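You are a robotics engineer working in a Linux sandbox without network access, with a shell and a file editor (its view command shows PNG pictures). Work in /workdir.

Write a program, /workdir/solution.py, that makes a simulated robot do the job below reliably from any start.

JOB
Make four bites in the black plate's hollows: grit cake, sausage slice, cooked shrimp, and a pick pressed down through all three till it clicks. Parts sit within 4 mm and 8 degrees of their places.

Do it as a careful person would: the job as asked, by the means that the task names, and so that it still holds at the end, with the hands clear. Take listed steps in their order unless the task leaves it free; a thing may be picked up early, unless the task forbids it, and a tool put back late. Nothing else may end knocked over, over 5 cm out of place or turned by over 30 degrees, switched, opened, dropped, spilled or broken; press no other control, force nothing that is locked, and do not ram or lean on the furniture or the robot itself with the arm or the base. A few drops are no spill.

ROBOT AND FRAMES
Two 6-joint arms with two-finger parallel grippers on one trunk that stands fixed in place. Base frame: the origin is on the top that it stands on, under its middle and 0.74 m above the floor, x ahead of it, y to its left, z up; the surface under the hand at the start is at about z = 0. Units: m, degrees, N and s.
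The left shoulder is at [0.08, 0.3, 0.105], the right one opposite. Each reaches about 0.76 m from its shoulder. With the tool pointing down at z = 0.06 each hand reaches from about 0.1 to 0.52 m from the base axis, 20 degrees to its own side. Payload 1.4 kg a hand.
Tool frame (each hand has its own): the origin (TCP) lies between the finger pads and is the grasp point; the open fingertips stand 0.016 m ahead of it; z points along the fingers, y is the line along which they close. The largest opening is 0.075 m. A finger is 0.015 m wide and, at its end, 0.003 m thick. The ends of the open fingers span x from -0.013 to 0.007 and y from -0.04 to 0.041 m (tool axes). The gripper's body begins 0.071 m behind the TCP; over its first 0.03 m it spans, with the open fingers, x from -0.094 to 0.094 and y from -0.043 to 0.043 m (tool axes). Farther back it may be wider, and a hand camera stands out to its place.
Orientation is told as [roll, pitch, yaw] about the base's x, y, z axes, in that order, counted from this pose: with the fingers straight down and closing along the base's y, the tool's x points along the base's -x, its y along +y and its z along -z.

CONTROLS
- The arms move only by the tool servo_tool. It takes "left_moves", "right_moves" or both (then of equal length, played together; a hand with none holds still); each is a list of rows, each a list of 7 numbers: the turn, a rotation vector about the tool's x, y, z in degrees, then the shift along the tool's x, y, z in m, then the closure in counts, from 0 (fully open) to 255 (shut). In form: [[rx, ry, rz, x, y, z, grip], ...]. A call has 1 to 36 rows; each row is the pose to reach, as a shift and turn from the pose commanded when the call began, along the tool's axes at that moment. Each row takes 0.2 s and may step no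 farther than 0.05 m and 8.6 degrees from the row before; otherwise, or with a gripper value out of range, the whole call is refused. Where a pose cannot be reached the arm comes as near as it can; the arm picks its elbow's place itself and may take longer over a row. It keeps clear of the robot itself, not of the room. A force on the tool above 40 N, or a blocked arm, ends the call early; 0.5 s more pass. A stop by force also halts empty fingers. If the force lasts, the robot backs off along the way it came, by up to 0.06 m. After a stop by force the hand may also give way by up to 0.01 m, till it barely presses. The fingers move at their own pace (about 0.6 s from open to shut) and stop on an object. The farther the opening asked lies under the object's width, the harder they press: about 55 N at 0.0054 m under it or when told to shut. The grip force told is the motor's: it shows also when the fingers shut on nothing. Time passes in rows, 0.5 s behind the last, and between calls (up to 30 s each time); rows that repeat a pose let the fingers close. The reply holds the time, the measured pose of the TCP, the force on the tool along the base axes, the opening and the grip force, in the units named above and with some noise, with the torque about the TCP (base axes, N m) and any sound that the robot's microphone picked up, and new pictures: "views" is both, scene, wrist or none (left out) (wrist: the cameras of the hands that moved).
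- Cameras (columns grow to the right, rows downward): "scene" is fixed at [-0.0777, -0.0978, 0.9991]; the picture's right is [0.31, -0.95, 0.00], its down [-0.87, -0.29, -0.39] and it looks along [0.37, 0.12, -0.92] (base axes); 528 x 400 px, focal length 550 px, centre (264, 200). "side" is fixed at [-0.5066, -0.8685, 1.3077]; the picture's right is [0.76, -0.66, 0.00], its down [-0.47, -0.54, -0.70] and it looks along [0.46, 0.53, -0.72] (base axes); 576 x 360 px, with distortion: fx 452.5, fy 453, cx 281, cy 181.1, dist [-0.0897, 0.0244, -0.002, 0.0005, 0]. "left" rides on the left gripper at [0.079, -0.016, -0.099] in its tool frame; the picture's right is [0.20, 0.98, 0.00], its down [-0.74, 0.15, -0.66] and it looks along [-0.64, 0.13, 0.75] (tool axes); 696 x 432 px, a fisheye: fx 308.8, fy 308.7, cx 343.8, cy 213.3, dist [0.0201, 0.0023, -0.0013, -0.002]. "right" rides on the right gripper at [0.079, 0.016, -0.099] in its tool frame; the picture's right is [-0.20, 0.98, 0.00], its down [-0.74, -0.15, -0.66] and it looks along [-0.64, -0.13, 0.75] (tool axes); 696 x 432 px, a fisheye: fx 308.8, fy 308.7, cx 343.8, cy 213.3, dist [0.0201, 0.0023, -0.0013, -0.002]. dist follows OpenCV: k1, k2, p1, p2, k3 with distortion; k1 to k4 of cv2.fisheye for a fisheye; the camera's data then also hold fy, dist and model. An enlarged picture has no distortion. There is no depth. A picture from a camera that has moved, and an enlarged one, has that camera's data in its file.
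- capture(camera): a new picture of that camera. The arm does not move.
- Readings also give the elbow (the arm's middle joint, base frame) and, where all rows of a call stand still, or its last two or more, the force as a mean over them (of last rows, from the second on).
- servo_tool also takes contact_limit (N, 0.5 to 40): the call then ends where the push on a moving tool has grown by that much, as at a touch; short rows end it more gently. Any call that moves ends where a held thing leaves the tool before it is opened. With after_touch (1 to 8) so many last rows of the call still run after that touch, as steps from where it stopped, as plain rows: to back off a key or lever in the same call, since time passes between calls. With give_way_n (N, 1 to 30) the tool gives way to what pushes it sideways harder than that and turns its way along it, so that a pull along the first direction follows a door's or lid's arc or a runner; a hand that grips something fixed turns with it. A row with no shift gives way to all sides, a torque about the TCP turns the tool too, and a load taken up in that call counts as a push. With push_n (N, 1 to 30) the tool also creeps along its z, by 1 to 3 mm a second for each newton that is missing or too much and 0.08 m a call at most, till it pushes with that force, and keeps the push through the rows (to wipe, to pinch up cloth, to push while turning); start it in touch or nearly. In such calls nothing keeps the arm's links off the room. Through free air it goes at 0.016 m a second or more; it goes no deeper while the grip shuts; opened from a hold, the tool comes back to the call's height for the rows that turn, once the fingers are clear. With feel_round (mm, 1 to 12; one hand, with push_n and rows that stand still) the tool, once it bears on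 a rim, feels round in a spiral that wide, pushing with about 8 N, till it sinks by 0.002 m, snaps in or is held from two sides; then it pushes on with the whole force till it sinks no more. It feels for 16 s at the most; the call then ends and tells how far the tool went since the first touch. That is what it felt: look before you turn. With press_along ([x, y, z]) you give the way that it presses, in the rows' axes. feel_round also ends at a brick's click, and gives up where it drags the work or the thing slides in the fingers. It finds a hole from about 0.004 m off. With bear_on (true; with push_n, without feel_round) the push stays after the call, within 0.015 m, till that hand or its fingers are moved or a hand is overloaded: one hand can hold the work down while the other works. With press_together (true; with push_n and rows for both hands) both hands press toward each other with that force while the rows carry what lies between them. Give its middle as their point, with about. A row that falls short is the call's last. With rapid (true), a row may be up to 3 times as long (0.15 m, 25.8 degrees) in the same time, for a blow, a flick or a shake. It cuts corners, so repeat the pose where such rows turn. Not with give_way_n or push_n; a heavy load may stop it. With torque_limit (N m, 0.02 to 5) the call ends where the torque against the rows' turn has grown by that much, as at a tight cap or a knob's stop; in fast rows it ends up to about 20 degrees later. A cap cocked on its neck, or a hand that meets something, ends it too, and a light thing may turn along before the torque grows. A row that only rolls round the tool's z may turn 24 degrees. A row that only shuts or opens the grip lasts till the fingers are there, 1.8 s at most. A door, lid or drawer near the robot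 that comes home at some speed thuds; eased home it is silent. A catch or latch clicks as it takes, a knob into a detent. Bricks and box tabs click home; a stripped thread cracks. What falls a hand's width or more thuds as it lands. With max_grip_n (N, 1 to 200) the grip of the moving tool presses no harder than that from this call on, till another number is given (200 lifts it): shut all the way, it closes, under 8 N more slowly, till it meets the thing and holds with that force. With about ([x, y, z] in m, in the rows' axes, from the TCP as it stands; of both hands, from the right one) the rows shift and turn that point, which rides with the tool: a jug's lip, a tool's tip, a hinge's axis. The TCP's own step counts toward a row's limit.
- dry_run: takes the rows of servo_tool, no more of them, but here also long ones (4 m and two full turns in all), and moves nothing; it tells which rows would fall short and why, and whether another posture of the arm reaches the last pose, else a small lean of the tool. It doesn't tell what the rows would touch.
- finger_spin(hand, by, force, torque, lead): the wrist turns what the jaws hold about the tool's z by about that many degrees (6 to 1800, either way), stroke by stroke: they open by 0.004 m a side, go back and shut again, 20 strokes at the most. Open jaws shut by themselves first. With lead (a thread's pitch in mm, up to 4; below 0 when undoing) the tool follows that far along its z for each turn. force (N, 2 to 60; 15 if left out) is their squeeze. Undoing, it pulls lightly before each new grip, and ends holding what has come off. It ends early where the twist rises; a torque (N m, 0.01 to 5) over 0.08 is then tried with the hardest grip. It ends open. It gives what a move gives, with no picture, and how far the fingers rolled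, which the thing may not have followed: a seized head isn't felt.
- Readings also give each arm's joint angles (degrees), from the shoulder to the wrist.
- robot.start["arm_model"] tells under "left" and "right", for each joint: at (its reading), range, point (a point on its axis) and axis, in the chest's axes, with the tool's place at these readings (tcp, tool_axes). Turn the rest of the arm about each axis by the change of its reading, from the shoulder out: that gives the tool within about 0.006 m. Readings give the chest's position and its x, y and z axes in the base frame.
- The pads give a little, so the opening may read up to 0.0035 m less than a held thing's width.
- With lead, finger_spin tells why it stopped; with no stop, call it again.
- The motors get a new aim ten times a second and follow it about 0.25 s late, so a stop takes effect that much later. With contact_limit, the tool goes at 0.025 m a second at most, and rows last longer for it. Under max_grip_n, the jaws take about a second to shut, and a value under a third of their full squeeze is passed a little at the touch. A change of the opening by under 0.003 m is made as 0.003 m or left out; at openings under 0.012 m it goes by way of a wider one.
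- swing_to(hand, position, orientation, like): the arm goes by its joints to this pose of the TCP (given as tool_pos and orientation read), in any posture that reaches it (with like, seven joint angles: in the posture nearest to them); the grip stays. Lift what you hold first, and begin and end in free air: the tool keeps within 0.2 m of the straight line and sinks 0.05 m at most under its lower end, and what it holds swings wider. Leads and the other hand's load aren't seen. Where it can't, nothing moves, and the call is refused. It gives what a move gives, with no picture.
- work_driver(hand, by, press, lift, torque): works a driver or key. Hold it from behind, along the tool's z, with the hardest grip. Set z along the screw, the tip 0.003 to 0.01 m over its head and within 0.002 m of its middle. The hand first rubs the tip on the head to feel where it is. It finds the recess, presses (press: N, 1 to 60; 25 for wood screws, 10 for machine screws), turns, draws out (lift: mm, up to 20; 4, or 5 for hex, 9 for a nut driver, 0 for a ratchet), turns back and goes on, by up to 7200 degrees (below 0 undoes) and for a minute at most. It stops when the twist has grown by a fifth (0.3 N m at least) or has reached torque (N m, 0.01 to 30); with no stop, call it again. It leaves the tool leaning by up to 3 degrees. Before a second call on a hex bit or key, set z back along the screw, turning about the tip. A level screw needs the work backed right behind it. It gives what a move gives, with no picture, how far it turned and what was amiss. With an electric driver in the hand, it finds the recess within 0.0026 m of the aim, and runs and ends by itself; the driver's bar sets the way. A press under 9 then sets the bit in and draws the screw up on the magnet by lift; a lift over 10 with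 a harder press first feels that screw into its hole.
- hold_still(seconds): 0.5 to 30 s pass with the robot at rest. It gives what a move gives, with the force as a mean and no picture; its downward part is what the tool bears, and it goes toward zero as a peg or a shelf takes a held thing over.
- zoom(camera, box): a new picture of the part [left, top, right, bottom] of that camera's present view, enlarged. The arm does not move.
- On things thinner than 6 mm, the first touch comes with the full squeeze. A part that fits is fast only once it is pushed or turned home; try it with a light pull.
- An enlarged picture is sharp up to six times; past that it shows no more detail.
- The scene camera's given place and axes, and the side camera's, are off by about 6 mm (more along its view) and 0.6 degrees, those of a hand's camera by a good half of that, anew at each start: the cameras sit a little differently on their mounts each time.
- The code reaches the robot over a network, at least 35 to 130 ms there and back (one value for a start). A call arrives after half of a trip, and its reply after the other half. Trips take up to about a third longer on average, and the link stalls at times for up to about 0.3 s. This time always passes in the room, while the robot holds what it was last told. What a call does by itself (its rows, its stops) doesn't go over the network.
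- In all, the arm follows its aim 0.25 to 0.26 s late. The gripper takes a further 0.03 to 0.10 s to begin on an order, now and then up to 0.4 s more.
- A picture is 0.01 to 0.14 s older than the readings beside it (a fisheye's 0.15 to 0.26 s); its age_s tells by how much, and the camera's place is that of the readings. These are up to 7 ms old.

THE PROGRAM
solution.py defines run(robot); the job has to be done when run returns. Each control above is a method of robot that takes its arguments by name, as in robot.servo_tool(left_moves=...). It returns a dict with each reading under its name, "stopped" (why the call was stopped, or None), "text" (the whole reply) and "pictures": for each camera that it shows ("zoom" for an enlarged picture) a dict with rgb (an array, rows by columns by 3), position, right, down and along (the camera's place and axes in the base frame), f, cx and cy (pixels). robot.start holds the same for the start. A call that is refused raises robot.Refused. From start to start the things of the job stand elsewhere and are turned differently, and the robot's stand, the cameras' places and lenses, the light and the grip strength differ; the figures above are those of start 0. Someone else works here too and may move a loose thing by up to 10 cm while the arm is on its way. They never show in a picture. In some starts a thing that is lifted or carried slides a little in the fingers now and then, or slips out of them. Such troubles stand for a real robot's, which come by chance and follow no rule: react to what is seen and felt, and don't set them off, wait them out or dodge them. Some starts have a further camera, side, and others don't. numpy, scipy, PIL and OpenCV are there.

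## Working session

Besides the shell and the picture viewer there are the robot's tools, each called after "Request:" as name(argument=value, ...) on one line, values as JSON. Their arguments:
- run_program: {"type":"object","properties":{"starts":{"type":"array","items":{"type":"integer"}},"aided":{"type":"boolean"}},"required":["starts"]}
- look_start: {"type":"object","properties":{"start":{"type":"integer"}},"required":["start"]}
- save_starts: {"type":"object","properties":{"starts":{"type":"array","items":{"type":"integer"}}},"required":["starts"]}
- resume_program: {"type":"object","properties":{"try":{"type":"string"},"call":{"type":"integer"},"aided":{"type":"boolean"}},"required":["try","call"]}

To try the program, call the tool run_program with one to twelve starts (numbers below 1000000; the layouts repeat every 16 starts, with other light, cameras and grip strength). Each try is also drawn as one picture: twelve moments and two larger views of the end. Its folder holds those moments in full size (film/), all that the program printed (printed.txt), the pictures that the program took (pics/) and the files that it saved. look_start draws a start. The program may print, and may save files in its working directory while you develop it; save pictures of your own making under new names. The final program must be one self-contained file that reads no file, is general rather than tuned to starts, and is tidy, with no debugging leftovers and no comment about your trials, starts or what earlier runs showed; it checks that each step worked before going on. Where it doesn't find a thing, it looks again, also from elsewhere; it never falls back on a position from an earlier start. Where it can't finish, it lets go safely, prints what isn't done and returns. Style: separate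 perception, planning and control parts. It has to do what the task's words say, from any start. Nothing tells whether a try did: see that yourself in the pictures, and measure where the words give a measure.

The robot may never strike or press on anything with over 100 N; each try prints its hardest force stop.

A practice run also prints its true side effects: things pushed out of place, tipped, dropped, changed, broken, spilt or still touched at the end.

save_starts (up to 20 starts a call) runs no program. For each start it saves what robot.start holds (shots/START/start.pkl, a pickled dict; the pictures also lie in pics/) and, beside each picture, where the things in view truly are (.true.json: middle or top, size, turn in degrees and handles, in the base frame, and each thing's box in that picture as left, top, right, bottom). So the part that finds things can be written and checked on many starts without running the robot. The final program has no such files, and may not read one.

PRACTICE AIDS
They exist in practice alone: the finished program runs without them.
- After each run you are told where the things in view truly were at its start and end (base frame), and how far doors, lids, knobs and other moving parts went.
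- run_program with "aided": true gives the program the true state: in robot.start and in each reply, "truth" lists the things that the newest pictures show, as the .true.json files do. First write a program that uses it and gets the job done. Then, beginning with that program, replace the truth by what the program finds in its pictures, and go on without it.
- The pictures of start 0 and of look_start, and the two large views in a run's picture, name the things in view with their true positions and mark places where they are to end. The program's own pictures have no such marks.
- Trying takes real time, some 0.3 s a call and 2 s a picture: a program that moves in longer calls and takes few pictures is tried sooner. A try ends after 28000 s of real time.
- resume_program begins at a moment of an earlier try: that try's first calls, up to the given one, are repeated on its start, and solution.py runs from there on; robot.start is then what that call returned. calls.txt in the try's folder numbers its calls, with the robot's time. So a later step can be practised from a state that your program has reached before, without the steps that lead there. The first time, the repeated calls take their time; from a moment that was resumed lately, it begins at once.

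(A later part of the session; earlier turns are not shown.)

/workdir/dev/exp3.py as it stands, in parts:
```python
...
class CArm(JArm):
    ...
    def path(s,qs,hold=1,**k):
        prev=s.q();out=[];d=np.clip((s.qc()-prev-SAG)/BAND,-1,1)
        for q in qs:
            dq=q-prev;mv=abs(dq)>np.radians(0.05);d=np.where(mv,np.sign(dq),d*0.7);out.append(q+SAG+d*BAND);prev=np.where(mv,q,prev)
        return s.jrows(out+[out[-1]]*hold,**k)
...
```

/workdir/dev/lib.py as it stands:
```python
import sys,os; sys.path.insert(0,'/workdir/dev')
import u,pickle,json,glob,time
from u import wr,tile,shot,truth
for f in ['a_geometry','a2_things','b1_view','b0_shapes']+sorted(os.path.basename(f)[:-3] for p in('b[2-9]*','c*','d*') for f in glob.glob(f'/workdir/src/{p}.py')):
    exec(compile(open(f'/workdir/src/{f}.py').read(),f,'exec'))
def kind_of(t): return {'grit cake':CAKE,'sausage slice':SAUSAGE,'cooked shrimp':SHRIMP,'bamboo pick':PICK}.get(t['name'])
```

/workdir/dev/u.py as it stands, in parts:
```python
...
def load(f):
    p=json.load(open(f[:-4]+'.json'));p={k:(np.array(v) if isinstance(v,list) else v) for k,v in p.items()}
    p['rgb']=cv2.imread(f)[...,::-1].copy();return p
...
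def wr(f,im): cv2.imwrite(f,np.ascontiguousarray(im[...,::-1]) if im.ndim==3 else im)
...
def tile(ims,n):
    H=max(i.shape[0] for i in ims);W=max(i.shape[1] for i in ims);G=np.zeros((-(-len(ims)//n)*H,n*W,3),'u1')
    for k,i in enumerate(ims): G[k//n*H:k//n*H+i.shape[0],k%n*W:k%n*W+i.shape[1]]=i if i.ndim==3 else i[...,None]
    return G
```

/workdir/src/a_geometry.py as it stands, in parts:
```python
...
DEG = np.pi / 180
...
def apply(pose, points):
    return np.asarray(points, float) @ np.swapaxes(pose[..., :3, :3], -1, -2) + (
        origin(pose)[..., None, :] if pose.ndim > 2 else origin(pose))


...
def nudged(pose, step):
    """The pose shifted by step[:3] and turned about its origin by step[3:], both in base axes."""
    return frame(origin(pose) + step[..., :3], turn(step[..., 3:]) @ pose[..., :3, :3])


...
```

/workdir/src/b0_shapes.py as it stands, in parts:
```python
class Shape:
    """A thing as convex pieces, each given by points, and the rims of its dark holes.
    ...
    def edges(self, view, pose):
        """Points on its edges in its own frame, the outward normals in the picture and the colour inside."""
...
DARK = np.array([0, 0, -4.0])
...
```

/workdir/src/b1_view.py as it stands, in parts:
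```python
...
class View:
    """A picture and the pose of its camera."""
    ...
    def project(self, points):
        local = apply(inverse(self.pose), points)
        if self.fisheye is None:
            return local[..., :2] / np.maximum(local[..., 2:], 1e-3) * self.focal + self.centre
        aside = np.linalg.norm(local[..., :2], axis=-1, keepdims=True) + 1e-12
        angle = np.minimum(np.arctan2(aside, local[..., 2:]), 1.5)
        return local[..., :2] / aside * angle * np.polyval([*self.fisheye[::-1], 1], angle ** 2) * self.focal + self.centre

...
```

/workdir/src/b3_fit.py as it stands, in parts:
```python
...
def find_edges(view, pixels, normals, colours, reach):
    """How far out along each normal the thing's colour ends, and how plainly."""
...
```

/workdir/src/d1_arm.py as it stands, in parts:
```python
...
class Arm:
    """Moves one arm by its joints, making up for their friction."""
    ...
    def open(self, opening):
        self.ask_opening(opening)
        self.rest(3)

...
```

View /workdir/tmp/a.png

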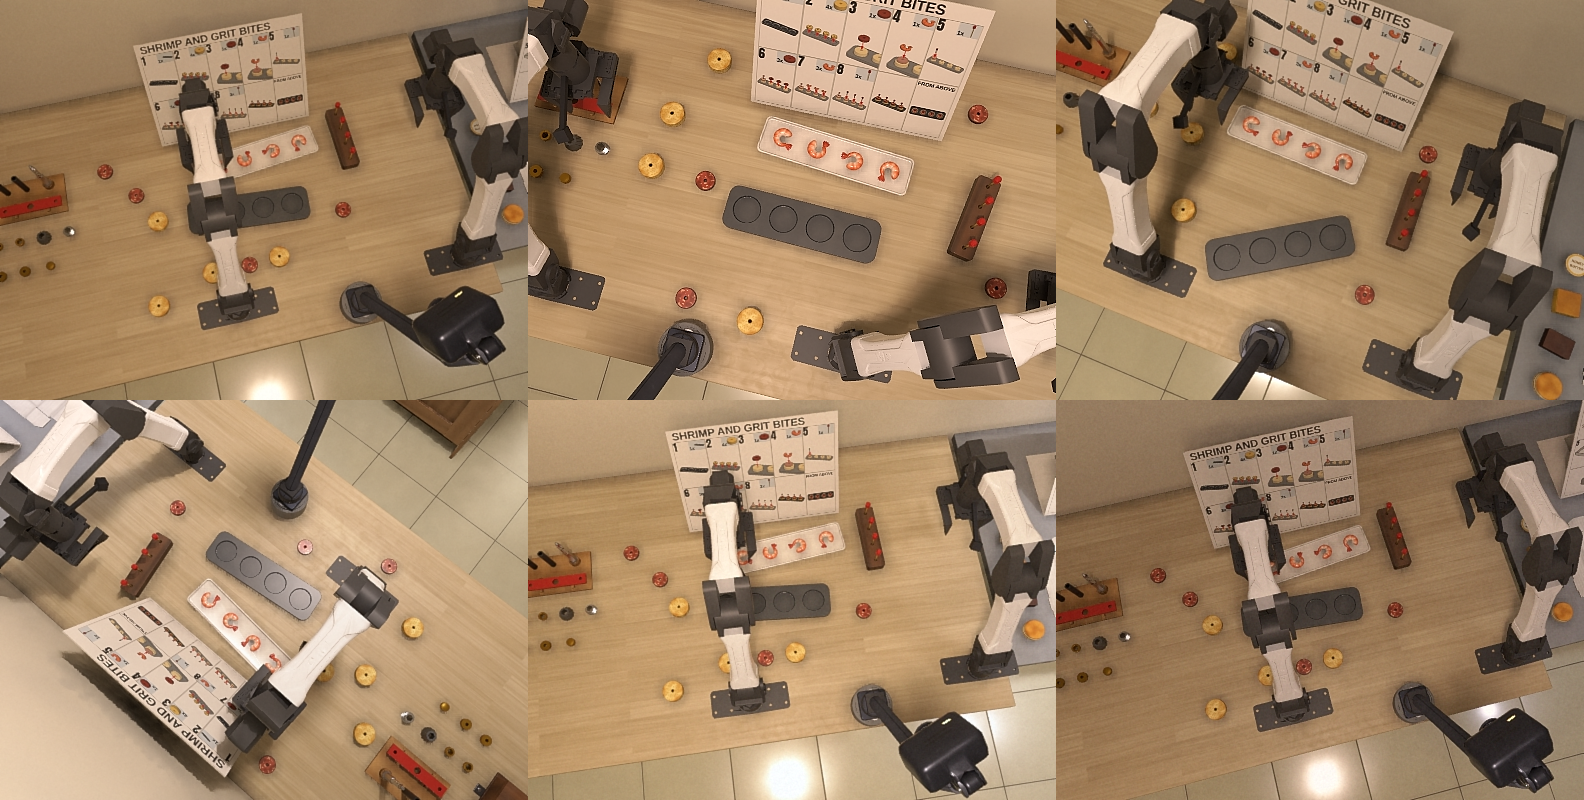

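Request:
run_program(starts=[2,4,12,15], aided=true)

```text
start 2: the program ran to its end; ended at 268 s after 208 calls; force stops 0; side effects: none; picture: runs/018_start2/film.png
truly, at the start (base frame, m): long stoneware plate middle [0.306, 0.217, 0.006], turned 85.0 degrees; grit cake middle [0.326, 0.456, 0.01], turned -145.0 degrees; sausage slice middle [0.413, 0.502, 0.005], turned 13.0 degrees; cooked shrimp middle [0.441, 0.272, 0.011], turned -74.0 degrees; grit cake middle [0.108, 0.49, 0.01], turned -94.0 degrees; sausage slice middle [0.501, 0.574, 0.005], turned 38.0 degrees; cooked shrimp middle [0.45, 0.194, 0.011], turned 16.0 degrees; grit cake middle [0.162, 0.168, 0.01], turned 36.0 degrees; sausage slice middle [0.16, 0.247, 0.005], turned 80.0 degrees; cooked shrimp middle [0.458, 0.118, 0.011], turned 131.0 degrees; grit cake middle [0.159, 0.343, 0.01], turned 119.0 degrees; sausage slice middle [0.249, -0.028, 0.005], turned 10.0 degrees; cooked shrimp middle [0.466, 0.04, 0.011], turned -154.0 degrees; bamboo pick middle [0.381, -0.082, 0.044], turned -89.0 degrees; bamboo pick middle [0.427, -0.081, 0.044], turned -89.0 degrees; bamboo pick middle [0.473, -0.08, 0.044], turned -89.0 degrees
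truly, at the end (base frame, m): long stoneware plate middle [0.306, 0.217, 0.006], turned 85.0 degrees; grit cake middle [0.326, 0.456, 0.01], turned -145.0 degrees; sausage slice middle [0.413, 0.502, 0.005], turned 13.0 degrees; cooked shrimp middle [0.441, 0.272, 0.011], turned -74.0 degrees; grit cake middle [0.108, 0.49, 0.01], turned -94.0 degrees; sausage slice middle [0.501, 0.574, 0.005], turned 38.0 degrees; cooked shrimp middle [0.45, 0.194, 0.011], turned 16.0 degrees; grit cake middle [0.162, 0.168, 0.01], turned 36.0 degrees; sausage slice middle [0.16, 0.247, 0.005], turned 80.0 degrees; cooked shrimp middle [0.458, 0.118, 0.011], turned 131.0 degrees; grit cake middle [0.159, 0.343, 0.01], turned 119.0 degrees; sausage slice middle [0.249, -0.028, 0.005], turned 10.0 degrees; cooked shrimp middle [0.466, 0.04, 0.011], turned -154.0 degrees; bamboo pick middle [0.381, -0.082, 0.044], turned -89.0 degrees; bamboo pick middle [0.427, -0.081, 0.044], turned -89.0 degrees; bamboo pick middle [0.473, -0.08, 0.044], turned -89.0 degrees
card [0.541 0.2   0.   ] 0.9035795331001282
56 267.9

start 4: the program ran to its end; ended at 271 s after 211 calls; force stops 0; side effects: none; picture: runs/018_start4/film.png
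truly, at the start (base frame, m): long stoneware plate middle [0.293, -0.161, 0.006], turned -91.0 degrees; grit cake middle [0.462, 0.164, 0.01], turned 90.0 degrees; sausage slice middle [0.093, 0.03, 0.005], turned 29.0 degrees; cooked shrimp middle [0.463, -0.081, 0.011], turned -85.0 degrees; grit cake middle [0.079, -0.107, 0.01], turned -98.0 degrees; sausage slice middle [0.336, 0.057, 0.005], turned 68.0 degrees; cooked shrimp middle [0.458, -0.159, 0.011], turned 5.0 degrees; grit cake middle [0.607, 0.098, 0.01], turned 66.0 degrees; sausage slice middle [0.256, -0.571, 0.005], turned 0.0 degrees; cooked shrimp middle [0.451, -0.235, 0.011], turned 120.0 degrees; grit cake middle [0.34, 0.175, 0.01], turned -27.0 degrees; sausage slice middle [0.615, -0.477, 0.005], turned 44.0 degrees; cooked shrimp middle [0.444, -0.313, 0.011], turned -165.0 degrees; bamboo pick middle [0.319, -0.491, 0.044], turned -101.0 degrees; bamboo pick middle [0.364, -0.5, 0.044], turned -101.0 degrees; bamboo pick middle [0.409, -0.509, 0.044], turned -101.0 degrees
truly, at the end (base frame, m): long stoneware plate middle [0.293, -0.161, 0.006], turned -91.0 degrees; grit cake middle [0.462, 0.164, 0.01], turned 90.0 degrees; sausage slice middle [0.093, 0.03, 0.005], turned 29.0 degrees; cooked shrimp middle [0.463, -0.081, 0.011], turned -85.0 degrees; grit cake middle [0.079, -0.107, 0.01], turned -98.0 degrees; sausage slice middle [0.336, 0.057, 0.005], turned 68.0 degrees; cooked shrimp middle [0.458, -0.159, 0.011], turned 5.0 degrees; grit cake middle [0.607, 0.098, 0.01], turned 66.0 degrees; sausage slice middle [0.256, -0.571, 0.005], turned 0.0 degrees; cooked shrimp middle [0.451, -0.235, 0.011], turned 120.0 degrees; grit cake middle [0.34, 0.175, 0.01], turned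 -27.0 degrees; sausage slice middle [0.615, -0.477, 0.005], turned 44.0 degrees; cooked shrimp middle [0.444, -0.313, 0.011], turned -165.0 degrees; bamboo pick middle [0.319, -0.491, 0.044], turned -101.0 degrees; bamboo pick middle [0.364, -0.5, 0.044], turned -101.0 degrees; bamboo pick middle [0.409, -0.509, 0.044], turned -101.0 degrees
card [ 0.529 -0.213  0.   ] 0.8692781329154968
57 270.6

start 12: the program ran to its end; ended at 265 s after 212 calls; force stops 0; side effects: none; picture: runs/018_start12/film.png
truly, at the start (base frame, m): long stoneware plate middle [0.201, 0.051, 0.006], turned 122.0 degrees; grit cake middle [0.201, 0.282, 0.01], turned -52.0 degrees; sausage slice middle [0.524, 0.362, 0.005], turned 37.0 degrees; cooked shrimp middle [0.445, 0.225, 0.011], turned -82.0 degrees; grit cake middle [0.4, 0.477, 0.01], turned -151.0 degrees; sausage slice middle [0.282, 0.459, 0.005], turned 41.0 degrees; cooked shrimp middle [0.444, 0.147, 0.011], turned 8.0 degrees; grit cake middle [0.376, 0.344, 0.01], turned 67.0 degrees; sausage slice middle [0.528, -0.187, 0.005], turned -36.0 degrees; cooked shrimp middle [0.44, 0.07, 0.011], turned 123.0 degrees; grit cake middle [0.601, 0.357, 0.01], turned -169.0 degrees; sausage slice middle [0.172, -0.156, 0.005], turned -130.0 degrees; cooked shrimp middle [0.437, -0.008, 0.011], turned -162.0 degrees; bamboo pick middle [0.311, -0.186, 0.044], turned -89.0 degrees; bamboo pick middle [0.357, -0.186, 0.044], turned -89.0 degrees; bamboo pick middle [0.403, -0.185, 0.044], turned -89.0 degrees
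truly, at the end (base frame, m): long stoneware plate middle [0.201, 0.051, 0.006], turned 122.0 degrees; grit cake middle [0.201, 0.282, 0.01], turned -52.0 degrees; sausage slice middle [0.553, 0.454, 0.005], turned 35.0 degrees; cooked shrimp middle [0.445, 0.225, 0.011], turned -82.0 degrees; grit cake middle [0.4, 0.477, 0.01], turned -151.0 degrees; sausage slice middle [0.282, 0.459, 0.005], turned 41.0 degrees; cooked shrimp middle [0.444, 0.147, 0.011], turned 8.0 degrees; grit cake middle [0.376, 0.344, 0.01], turned 67.0 degrees; sausage slice middle [0.528, -0.187, 0.005], turned -36.0 degrees; cooked shrimp middle [0.44, 0.07, 0.011], turned 123.0 degrees; grit cake middle [0.601, 0.357, 0.01], turned -169.0 degrees; sausage slice middle [0.172, -0.156, 0.005], turned -130.0 degrees; cooked shrimp middle [0.437, -0.008, 0.011], turned -162.0 degrees; bamboo pick middle [0.311, -0.186, 0.044], turned -89.0 degrees; bamboo pick middle [0.357, -0.186, 0.044], turned -89.0 degrees; bamboo pick middle [0.403, -0.185, 0.044], turned -89.0 degrees
card [0.51 0.09 0.  ] 0.8976898193359375
57 265.3

start 15: the program ran to its end; ended at 257 s after 205 calls; force stops 0; side effects: none; picture: runs/018_start15/film.png
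truly, at the start (base frame, m): long stoneware plate middle [0.205, 0.079, 0.006], turned -84.0 degrees; grit cake middle [0.065, 0.465, 0.01], turned -43.0 degrees; sausage slice middle [-0.029, 0.32, 0.005], turned -78.0 degrees; cooked shrimp middle [0.367, 0.249, 0.011], turned -85.0 degrees; grit cake middle [0.238, 0.444, 0.01], turned -86.0 degrees; sausage slice middle [0.563, 0.392, 0.005], turned -164.0 degrees; cooked shrimp middle [0.361, 0.171, 0.011], turned 5.0 degrees; grit cake middle [0.298, 0.357, 0.01], turned 32.0 degrees; sausage slice middle [0.073, 0.116, 0.005], turned -66.0 degrees; cooked shrimp middle [0.354, 0.095, 0.011], turned 120.0 degrees; grit cake middle [0.354, 0.528, 0.01], turned -81.0 degrees; sausage slice middle [0.209, -0.22, 0.005], turned 180.0 degrees; cooked shrimp middle [0.346, 0.017, 0.011], turned -165.0 degrees; bamboo pick middle [0.314, -0.183, 0.044], turned -81.0 degrees; bamboo pick middle [0.36, -0.175, 0.044], turned -81.0 degrees; bamboo pick middle [0.405, -0.168, 0.044], turned -81.0 degrees
truly, at the end (base frame, m): long stoneware plate middle [0.205, 0.079, 0.006], turned -84.0 degrees; grit cake middle [0.065, 0.465, 0.01], turned -43.0 degrees; sausage slice middle [-0.029, 0.32, 0.005], turned -78.0 degrees; cooked shrimp middle [0.367, 0.249, 0.011], turned -85.0 degrees; grit cake middle [0.238, 0.444, 0.01], turned -86.0 degrees; sausage slice middle [0.563, 0.392, 0.005], turned -164.0 degrees; cooked shrimp middle [0.361, 0.171, 0.011], turned 5.0 degrees; grit cake middle [0.298, 0.357, 0.01], turned 32.0 degrees; sausage slice middle [0.073, 0.116, 0.005], turned -66.0 degrees; cooked shrimp middle [0.354, 0.095, 0.011], turned 120.0 degrees; grit cake middle [0.354, 0.528, 0.01], turned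 -81.0 degrees; sausage slice middle [0.209, -0.22, 0.005], turned 180.0 degrees; cooked shrimp middle [0.346, 0.017, 0.011], turned -165.0 degrees; bamboo pick middle [0.314, -0.183, 0.044], turned -81.0 degrees; bamboo pick middle [0.36, -0.175, 0.044], turned -81.0 degrees; bamboo pick middle [0.405, -0.168, 0.044], turned -81.0 degrees
card [0.451 0.107 0.   ] 0.8612737655639648
55 256.9
```

```bash
cd /workdir; python - <<'E'
import sys; sys.path.insert(0,"/workdir/dev")
from lib import *
ims=[];im2=[]
for s in(2,4,12,15):
    L=pickle.load(open(f'runs/018_start{s}/log.pkl','rb'))
    im2+=[m[2]['rgb'] for m in L[1]['more']]
    if s in(2,15):ims+=[f[4]['rgb'][300:] for f in L[1]['fing'][:3]]
wr('tmp/a.png',tile(ims,3));wr('tmp/b.png',tile(im2,3));print([f[1] for f in L[1]['fing']])
E
```

```text
[0.0133, 0.0394, 0.0554, 0.0751, 0.0126, 0.0388, 0.0547, 0.0748]
```

View /workdir/tmp/a.png

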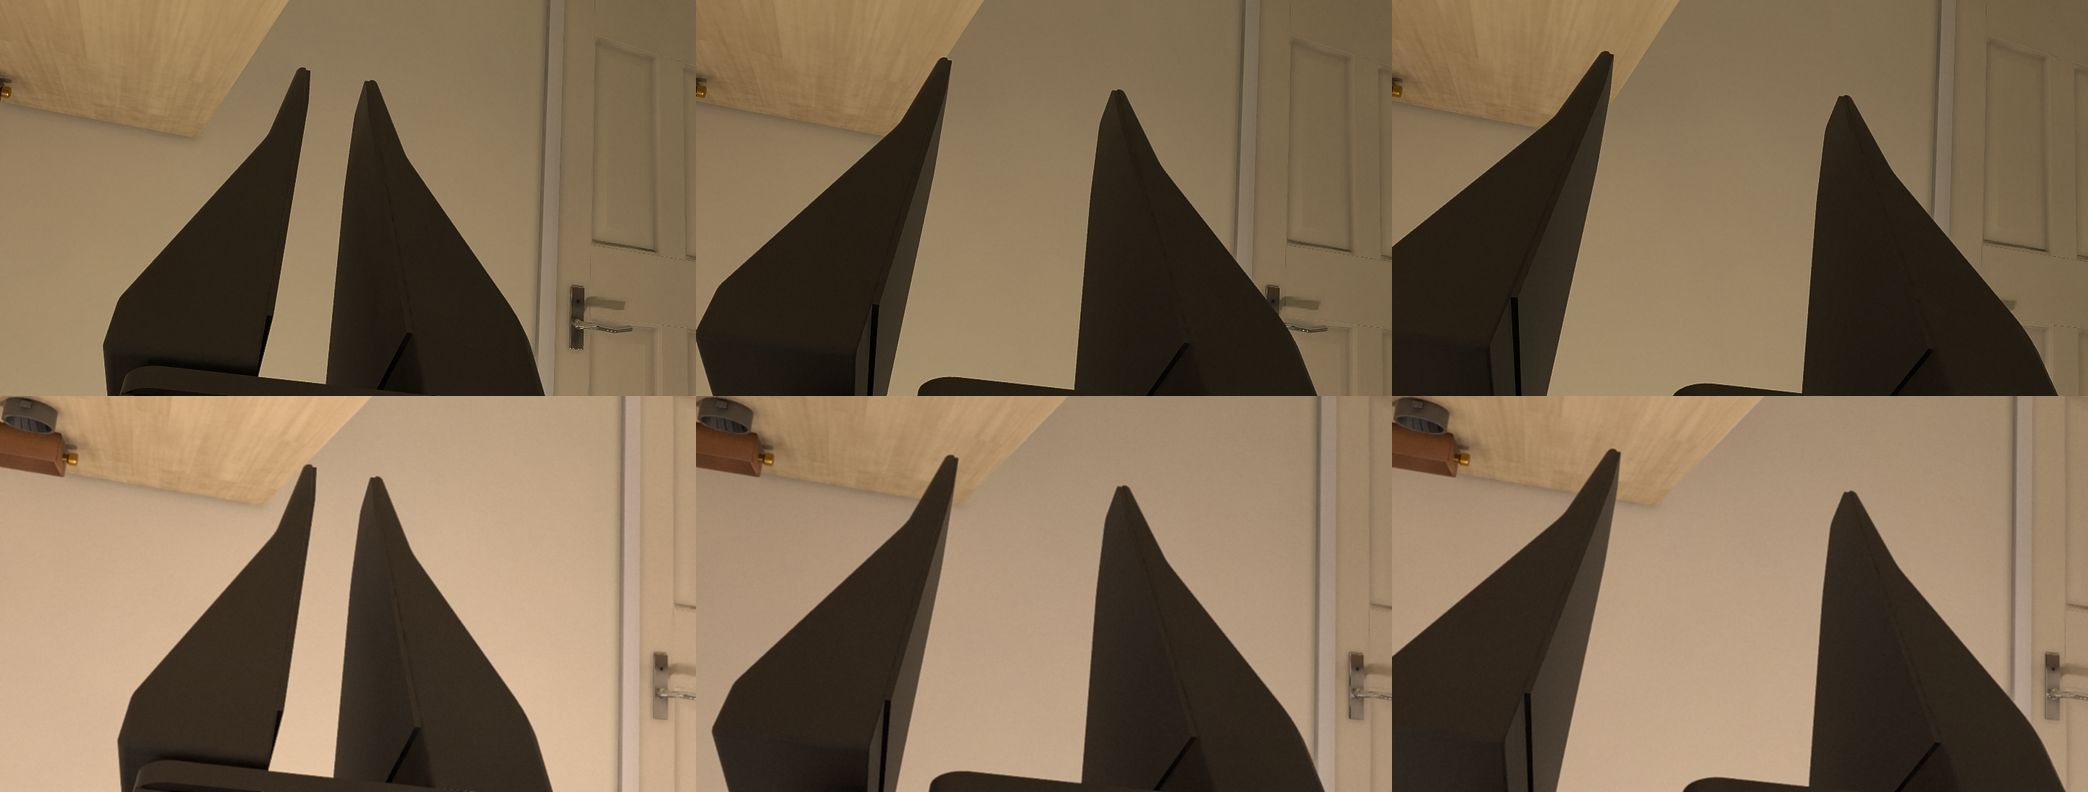

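View /workdir/tmp/b.png

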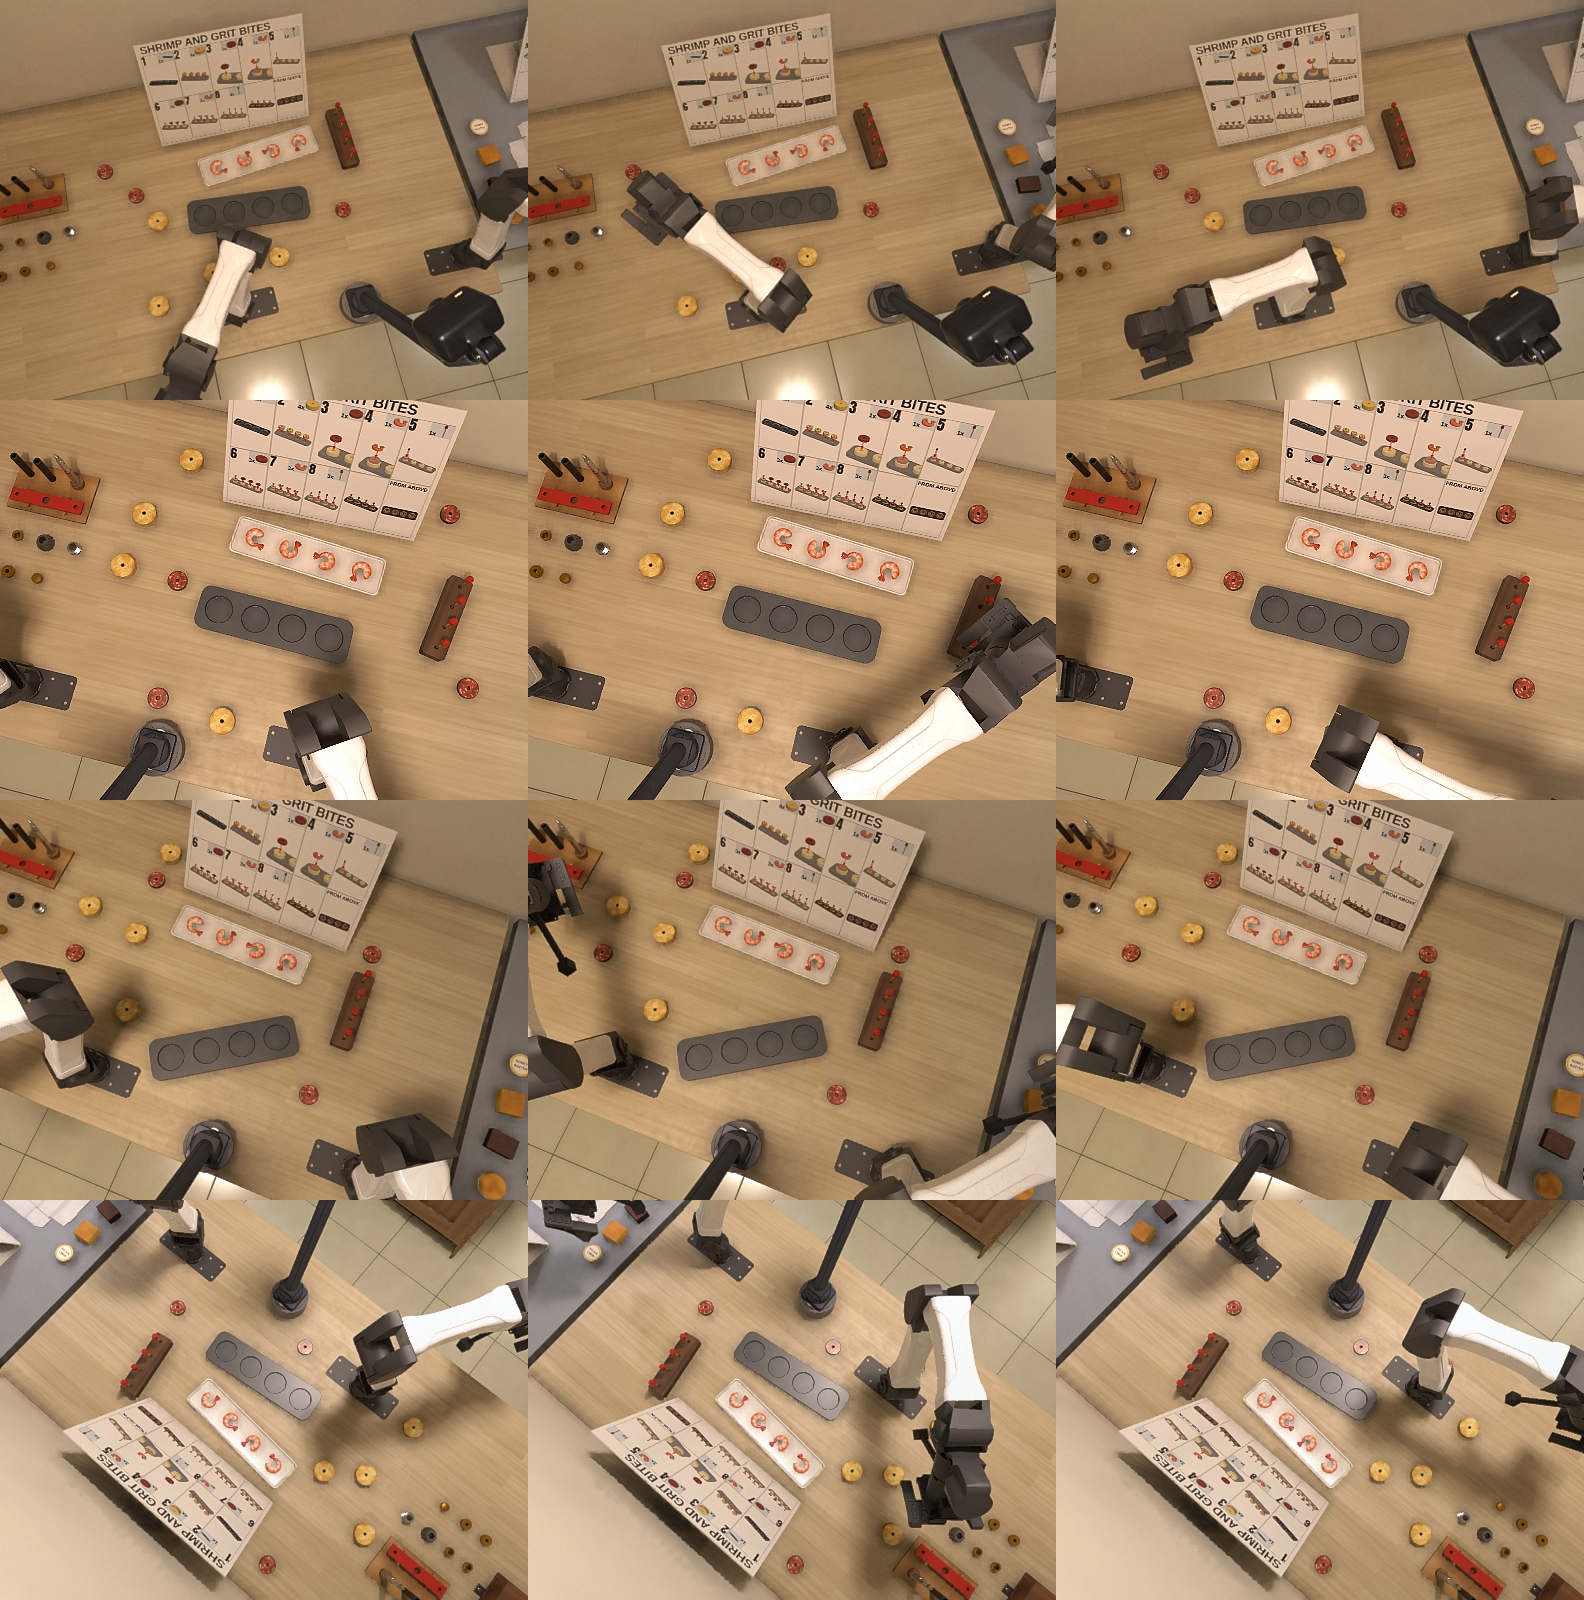

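```bash
cd /workdir; cat > tmp/fing3.py <<'E'
import sys; sys.path.insert(0,"/workdir/dev")
from lib import *
cv2.setNumThreads(1)
D=[]
for s in(2,4,12,15):
    L=pickle.load(open(f'runs/018_start{s}/log.pkl','rb'))
    class R: start=L[0]['start']
    for h in('left','right'):
        a=Arm(R,h);M=a.mount.copy();M[:3,3]=[0.079,-0.0165*(1 if h=='left' else -1),-0.099]
        D+=[(len(D)//4,f[1],View(f[4],M)) for f in L[1]['fing'] if f[0]==h]
obs={'O0':([(299,70),(941,60),(1601,53)],[(377,83),(1124,92),(1852,98)]),'F0':([(310,70),(951,61),(1613,55)],[(365,82),(1113,91),(1838,97)]),
'O1':([(270,133),(901,122),(1558,114)],[(406,155),(1162,167),(1893,173)]),'O2':([(120,298),(719,287)],[(516,313),(1283,324),(2022,330)]),'O3':([(104,345),(696,335)],[(530,343),(1298,356),(2038,363)]),
'B0':([(309,103),(951,96),(1613,88)],[(354,117),(1100,127),(1825,131)]),'B1':([],[(343,197),(1090,205),(1815,212)]),'B2':([],[(327,381),(1075,389),(1802,393)]),'F1':([(272,316),(879,305),(1518,298)],[(407,334),(1185,345),(1927,349)])}
def f(x):
    r=[x[-3:]/0.003]
    for k,(n,(A,B)) in enumerate(obs.items()):
        p=x[3*k:3*k+3]
        if n[0]!='O': r.append([p[1]/1e-4])
        for sg,O in((-1,A),(1,B)):
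            for j,o in enumerate(O): r.append(D[j][2].project(((p+[0,D[j][1]/2,0])*[1,sg,1]+x[-3:])[None])[0]-[o[0]-696*j,o[1]+300])
    return np.concatenate(r)
r=least_squares(f,np.zeros(30),x_scale=1e-3);print(np.abs(r.fun).max())
for n,p in zip([*obs,'cam'],r.x.reshape(-1,3)):print(n,(p*1e3).round(1))
pickle.dump(D,open('tmp/fing.pkl','wb'))
E
python tmp/fing3.py
```

```text
26.57889175057869
O0 [10.1  1.8 11.6]
F0 [ 8.2 -0.2 14.5]
O1 [ 10.    6.4 -12.8]
O2 [ -0.1  27.3 -43.1]
O3 [ -0.7  27.8 -49.9]
B0 [-1.  -0.6 13.4]
B1 [-16.6   0.    0. ]
B2 [-39.5   0.1 -35.6]
F1 [ 11.2   1.7 -54.1]
cam [-0.  -0.7  0. ]
```

```bash
cd /workdir; cat > tmp/fing4.py <<'E'
import sys; sys.path.insert(0,"/workdir/dev")
from lib import *
cv2.setNumThreads(1)
D=pickle.load(open('tmp/fing.pkl','rb'))
V0=np.array([[8.2,0,14.5],[8.5,2.4,14],[-1,0,13.4],[-16.6,0,0],[10,6.4,-12.8],[9.5,0,-12.8],[-25,0,-12.8],[-0.1,27.3,-43],[-.7,27.8,-50],[-45,0,-45],[9,0,-54],[-10,27,-60]])*1e-3
free=np.ones(V0.shape,bool);free[V0==0]=False;free[:,[0,2]]=True;free[11]=False
G=[[0,1,2,3,4,5,6],[4,5,6,7,8,9,10,11]]
def verts(V,op): V=V+[0,op/2,0];return np.vstack([V,V*[1,-1,1]])
GG=G+[[i+12 for i in g] for g in G]
I,J=np.array([p for g in GG for p in itertools.combinations(g,2)]).T
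n0=free.sum();x=np.r_[V0[free],np.zeros(48)]
def VV(x): V=V0.copy();V[free]=x[:n0];return V
for it,reach in enumerate((30,30,20,12,8,6,4,3,3,3)):
    E=[]
    for i,op,v in D:
        V=verts(VV(x),op);T=nudged(np.eye(4),x[n0+6*i:n0+6*i+6])
        p,n,c=Shape([V[g] for g in GG],DARK,0.001).edges(v,T);q=v.project(apply(T,p))
        o,s=find_edges(v,q,n,c,reach);ok=(s>0.8)&(q[:,1]<650);p,n,q,o=p[ok],n[ok],q[ok],o[ok];d=V[J]-V[I]
        t=np.clip(((p[:,None]-V[I])*d).sum(-1)/(d*d).sum(-1),0,1);k=np.linalg.norm(V[I]+t[...,None]*d-p[:,None],axis=-1).argmin(1)
        E.append((I[k],J[k],t[np.arange(len(p)),k][:,None],q+o[:,None]*n,n))
    sc=reach/5
    def f(x):
        r=[]
        for (i,op,v),(I,J,t,u,n) in zip(D,E):
            V=verts(VV(x),op);r.append(((v.project(apply(nudged(np.eye(4),x[n0+6*i:n0+6*i+6]),V[I]*(1-t)+V[J]*t))-u)*n).sum(1))
        r=np.concatenate(r);f.r=r
        return np.r_[np.sign(r)*np.sqrt(np.log1p((r/sc)**2))/10,(x[:n0]-V0[free])/0.005,(x[n0:].reshape(-1,6)/([.003]*3+[.3*DEG]*3)).ravel()]
    r=least_squares(f,x,x_scale=1e-3,max_nfev=6);x=r.x;f(x);print(len(f.r),np.percentile(abs(f.r),[50,90]))
print((VV(x)*1e3).round(1).tolist());print(x[n0:].reshape(-1,6)*[1e3,1e3,1e3,1/DEG,1/DEG,1/DEG])
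ims=[]
for i,op,v in D[:4]+D[28:30]:
    im=(255*(v.rgb/255)**.6).astype('u1');V=verts(VV(x),op);T=nudged(np.eye(4),x[n0+6*i:n0+6*i+6]);p,n,c=Shape([V[g] for g in GG],DARK,0.001).edges(v,T)
    for q in v.project(apply(T,p)): cv2.circle(im,np.int32(q+.5).tolist(),1,(0,255,0),-1)
    ims.append(im[-400:])
wr('tmp/a.png',tile(ims,3))
E
python tmp/fing4.py
```

```text
8452 [1.332 4.479]
8773 [1.271 4.127]
8809 [0.951 3.464]
8657 [0.638 2.549]
8485 [0.445 2.212]
8459 [0.344 2.17 ]
8393 [0.254 2.07 ]
8285 [0.212 1.944]
8299 [0.206 1.894]
8318 [0.208 1.875]
[[5.7, 0.0, 16.2], [6.0, 2.8, 16.9], [-4.7, 0.0, 16.3], [-17.4, 0.0, 2.1], [6.2, 7.7, -11.0], [5.1, 0.0, -12.7], [-26.7, 0.0, -12.0], [6.4, 22.4, -46.6], [2.9, 26.8, -52.6], [-46.4, 0.0, -44.1], [9.0, 0.0, -54.0], [-10.0, 27.0, -60.0]]
[[ 0.5   -0.075  1.934 -0.157 -0.069  0.167]
 [ 2.351  2.217 -5.632 -0.119 -0.009  0.148]
 [-1.297  0.855 -1.657 -0.005  0.1    0.031]
 [ 0.748  2.099  0.191  0.128  0.008 -0.173]
 [-1.214 -0.683 -1.672  0.182 -0.084 -0.141]
 [-5.027  1.953  2.538 -0.09  -0.033  0.056]
 [ 0.038  1.765  2.621 -0.168 -0.014 -0.04 ]
 [ 0.168 -1.12   3.983 -0.21   0.077 -0.021]]
```

View /workdir/tmp/a.png

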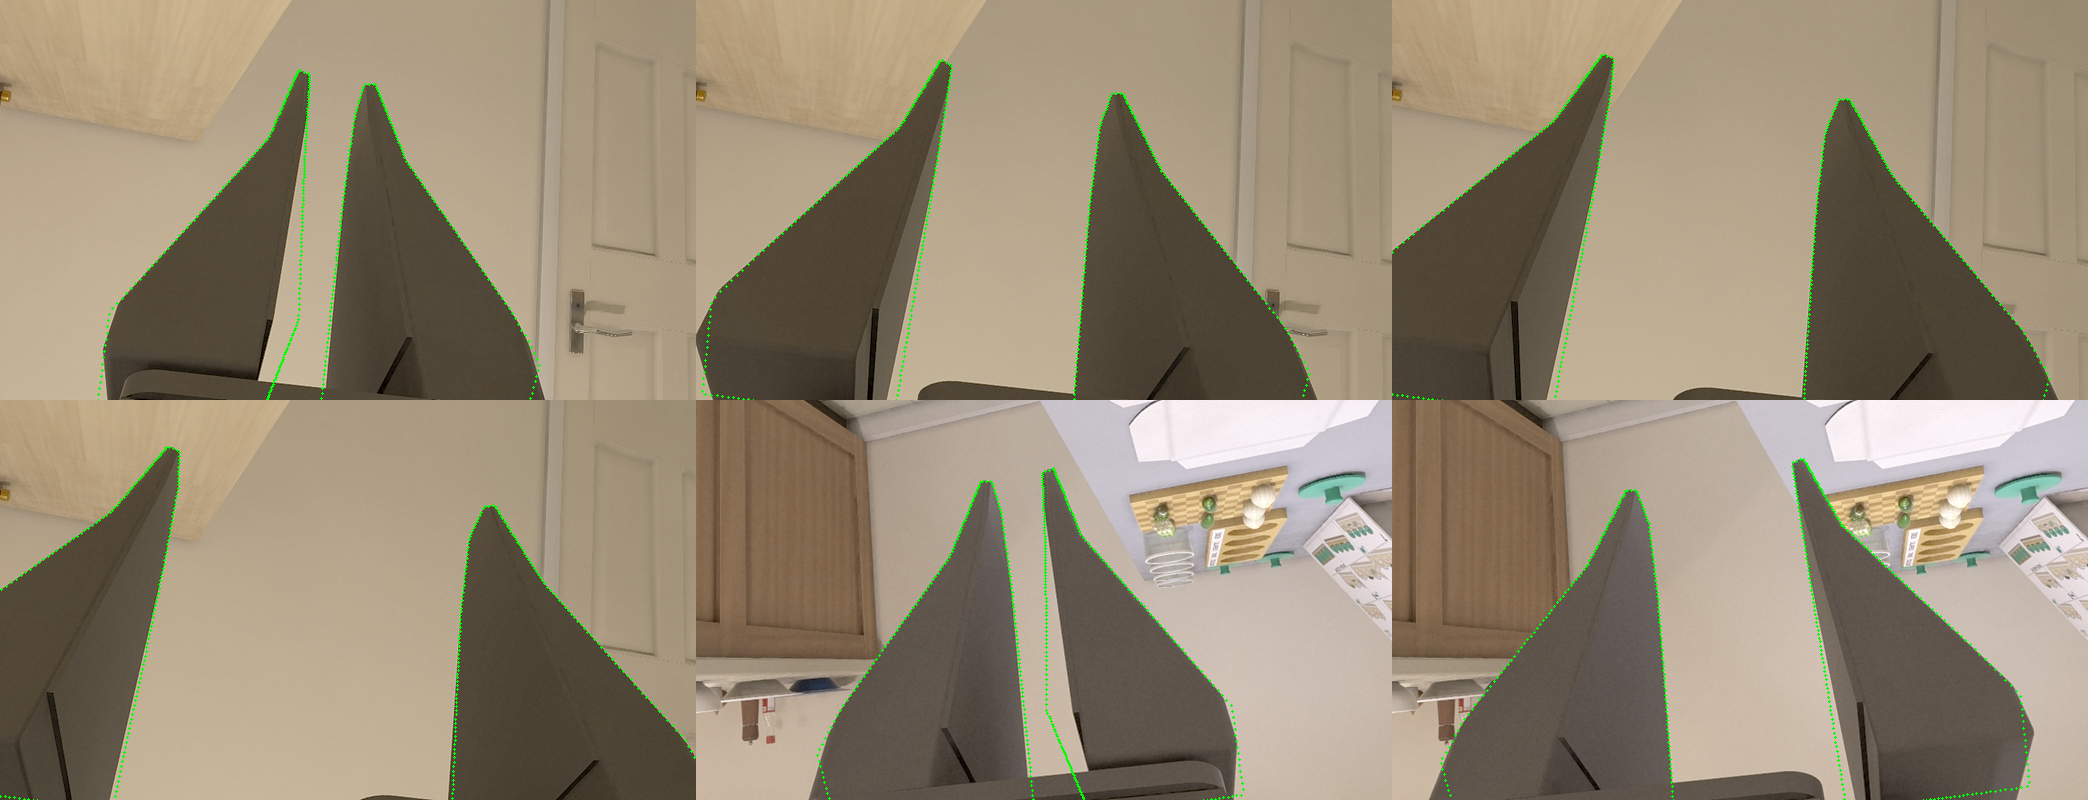

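```bash
cd /workdir; python - <<'E'
s=open('tmp/fing4.py').read()
import re
s=re.sub(r"V0=np.array\(.*\n","V0=np.array([[5.7, 0.0, 16.2], [6.0, 2.8, 16.4], [-4.7, 0.0, 16.3], [-17.4, 0.1, 2.1], [6.2, 7.7, -11.0], [5.6, 1.0, -11], [-26.7, 0.5, -11.0], [6.4, 22.4, -46.6], [2.9, 26.8, -52.6], [-50, 2.0, -48.1], [6.0, 3.0, -56.0], [-25.0, 29.0, -66.0]])*1e-3\n",s)
s=s.replace("(30,30,20,12,8,6,4,3,3,3)","(20,12,8,6,4,3,3,3)").replace("(x[:n0]-V0[free])/0.005","(x[:n0]-V0[free])/0.002")
open('tmp/fing4.py','w').write(s)
E
python tmp/fing4.py
```

```text
8695 [0.618 2.226]
8855 [0.41 1.24]
8811 [0.292 0.89 ]
8802 [0.232 0.781]
8771 [0.183 0.646]
8784 [0.161 0.61 ]
8811 [0.161 0.624]
8813 [0.159 0.619]
[[5.9, 0.0, 16.0], [6.1, 2.8, 16.8], [-4.6, 0.0, 16.1], [-17.3, 0.0, 2.0], [6.4, 7.7, -11.2], [6.0, 0.8, -10.7], [-29.0, 0.9, -10.2], [6.7, 22.3, -46.7], [3.5, 26.7, -53.0], [-52.3, 1.8, -46.6], [6.1, 3.7, -55.7], [-25.0, 29.0, -66.0]]
[[ 0.273 -0.045  2.207 -0.161 -0.054  0.21 ]
 [ 2.101  2.196 -5.334 -0.092 -0.     0.177]
 [-1.542  0.88  -1.366 -0.032  0.11   0.01 ]
 [ 0.518  2.073  0.459  0.141  0.021 -0.191]
 [-1.448 -0.671 -1.408  0.144 -0.071 -0.184]
 [-5.295  1.932  2.859 -0.061 -0.028  0.079]
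 [-0.231  1.793  2.961 -0.216  0.006 -0.091]
 [-0.077 -1.149  4.271 -0.184  0.085 -0.018]]
```

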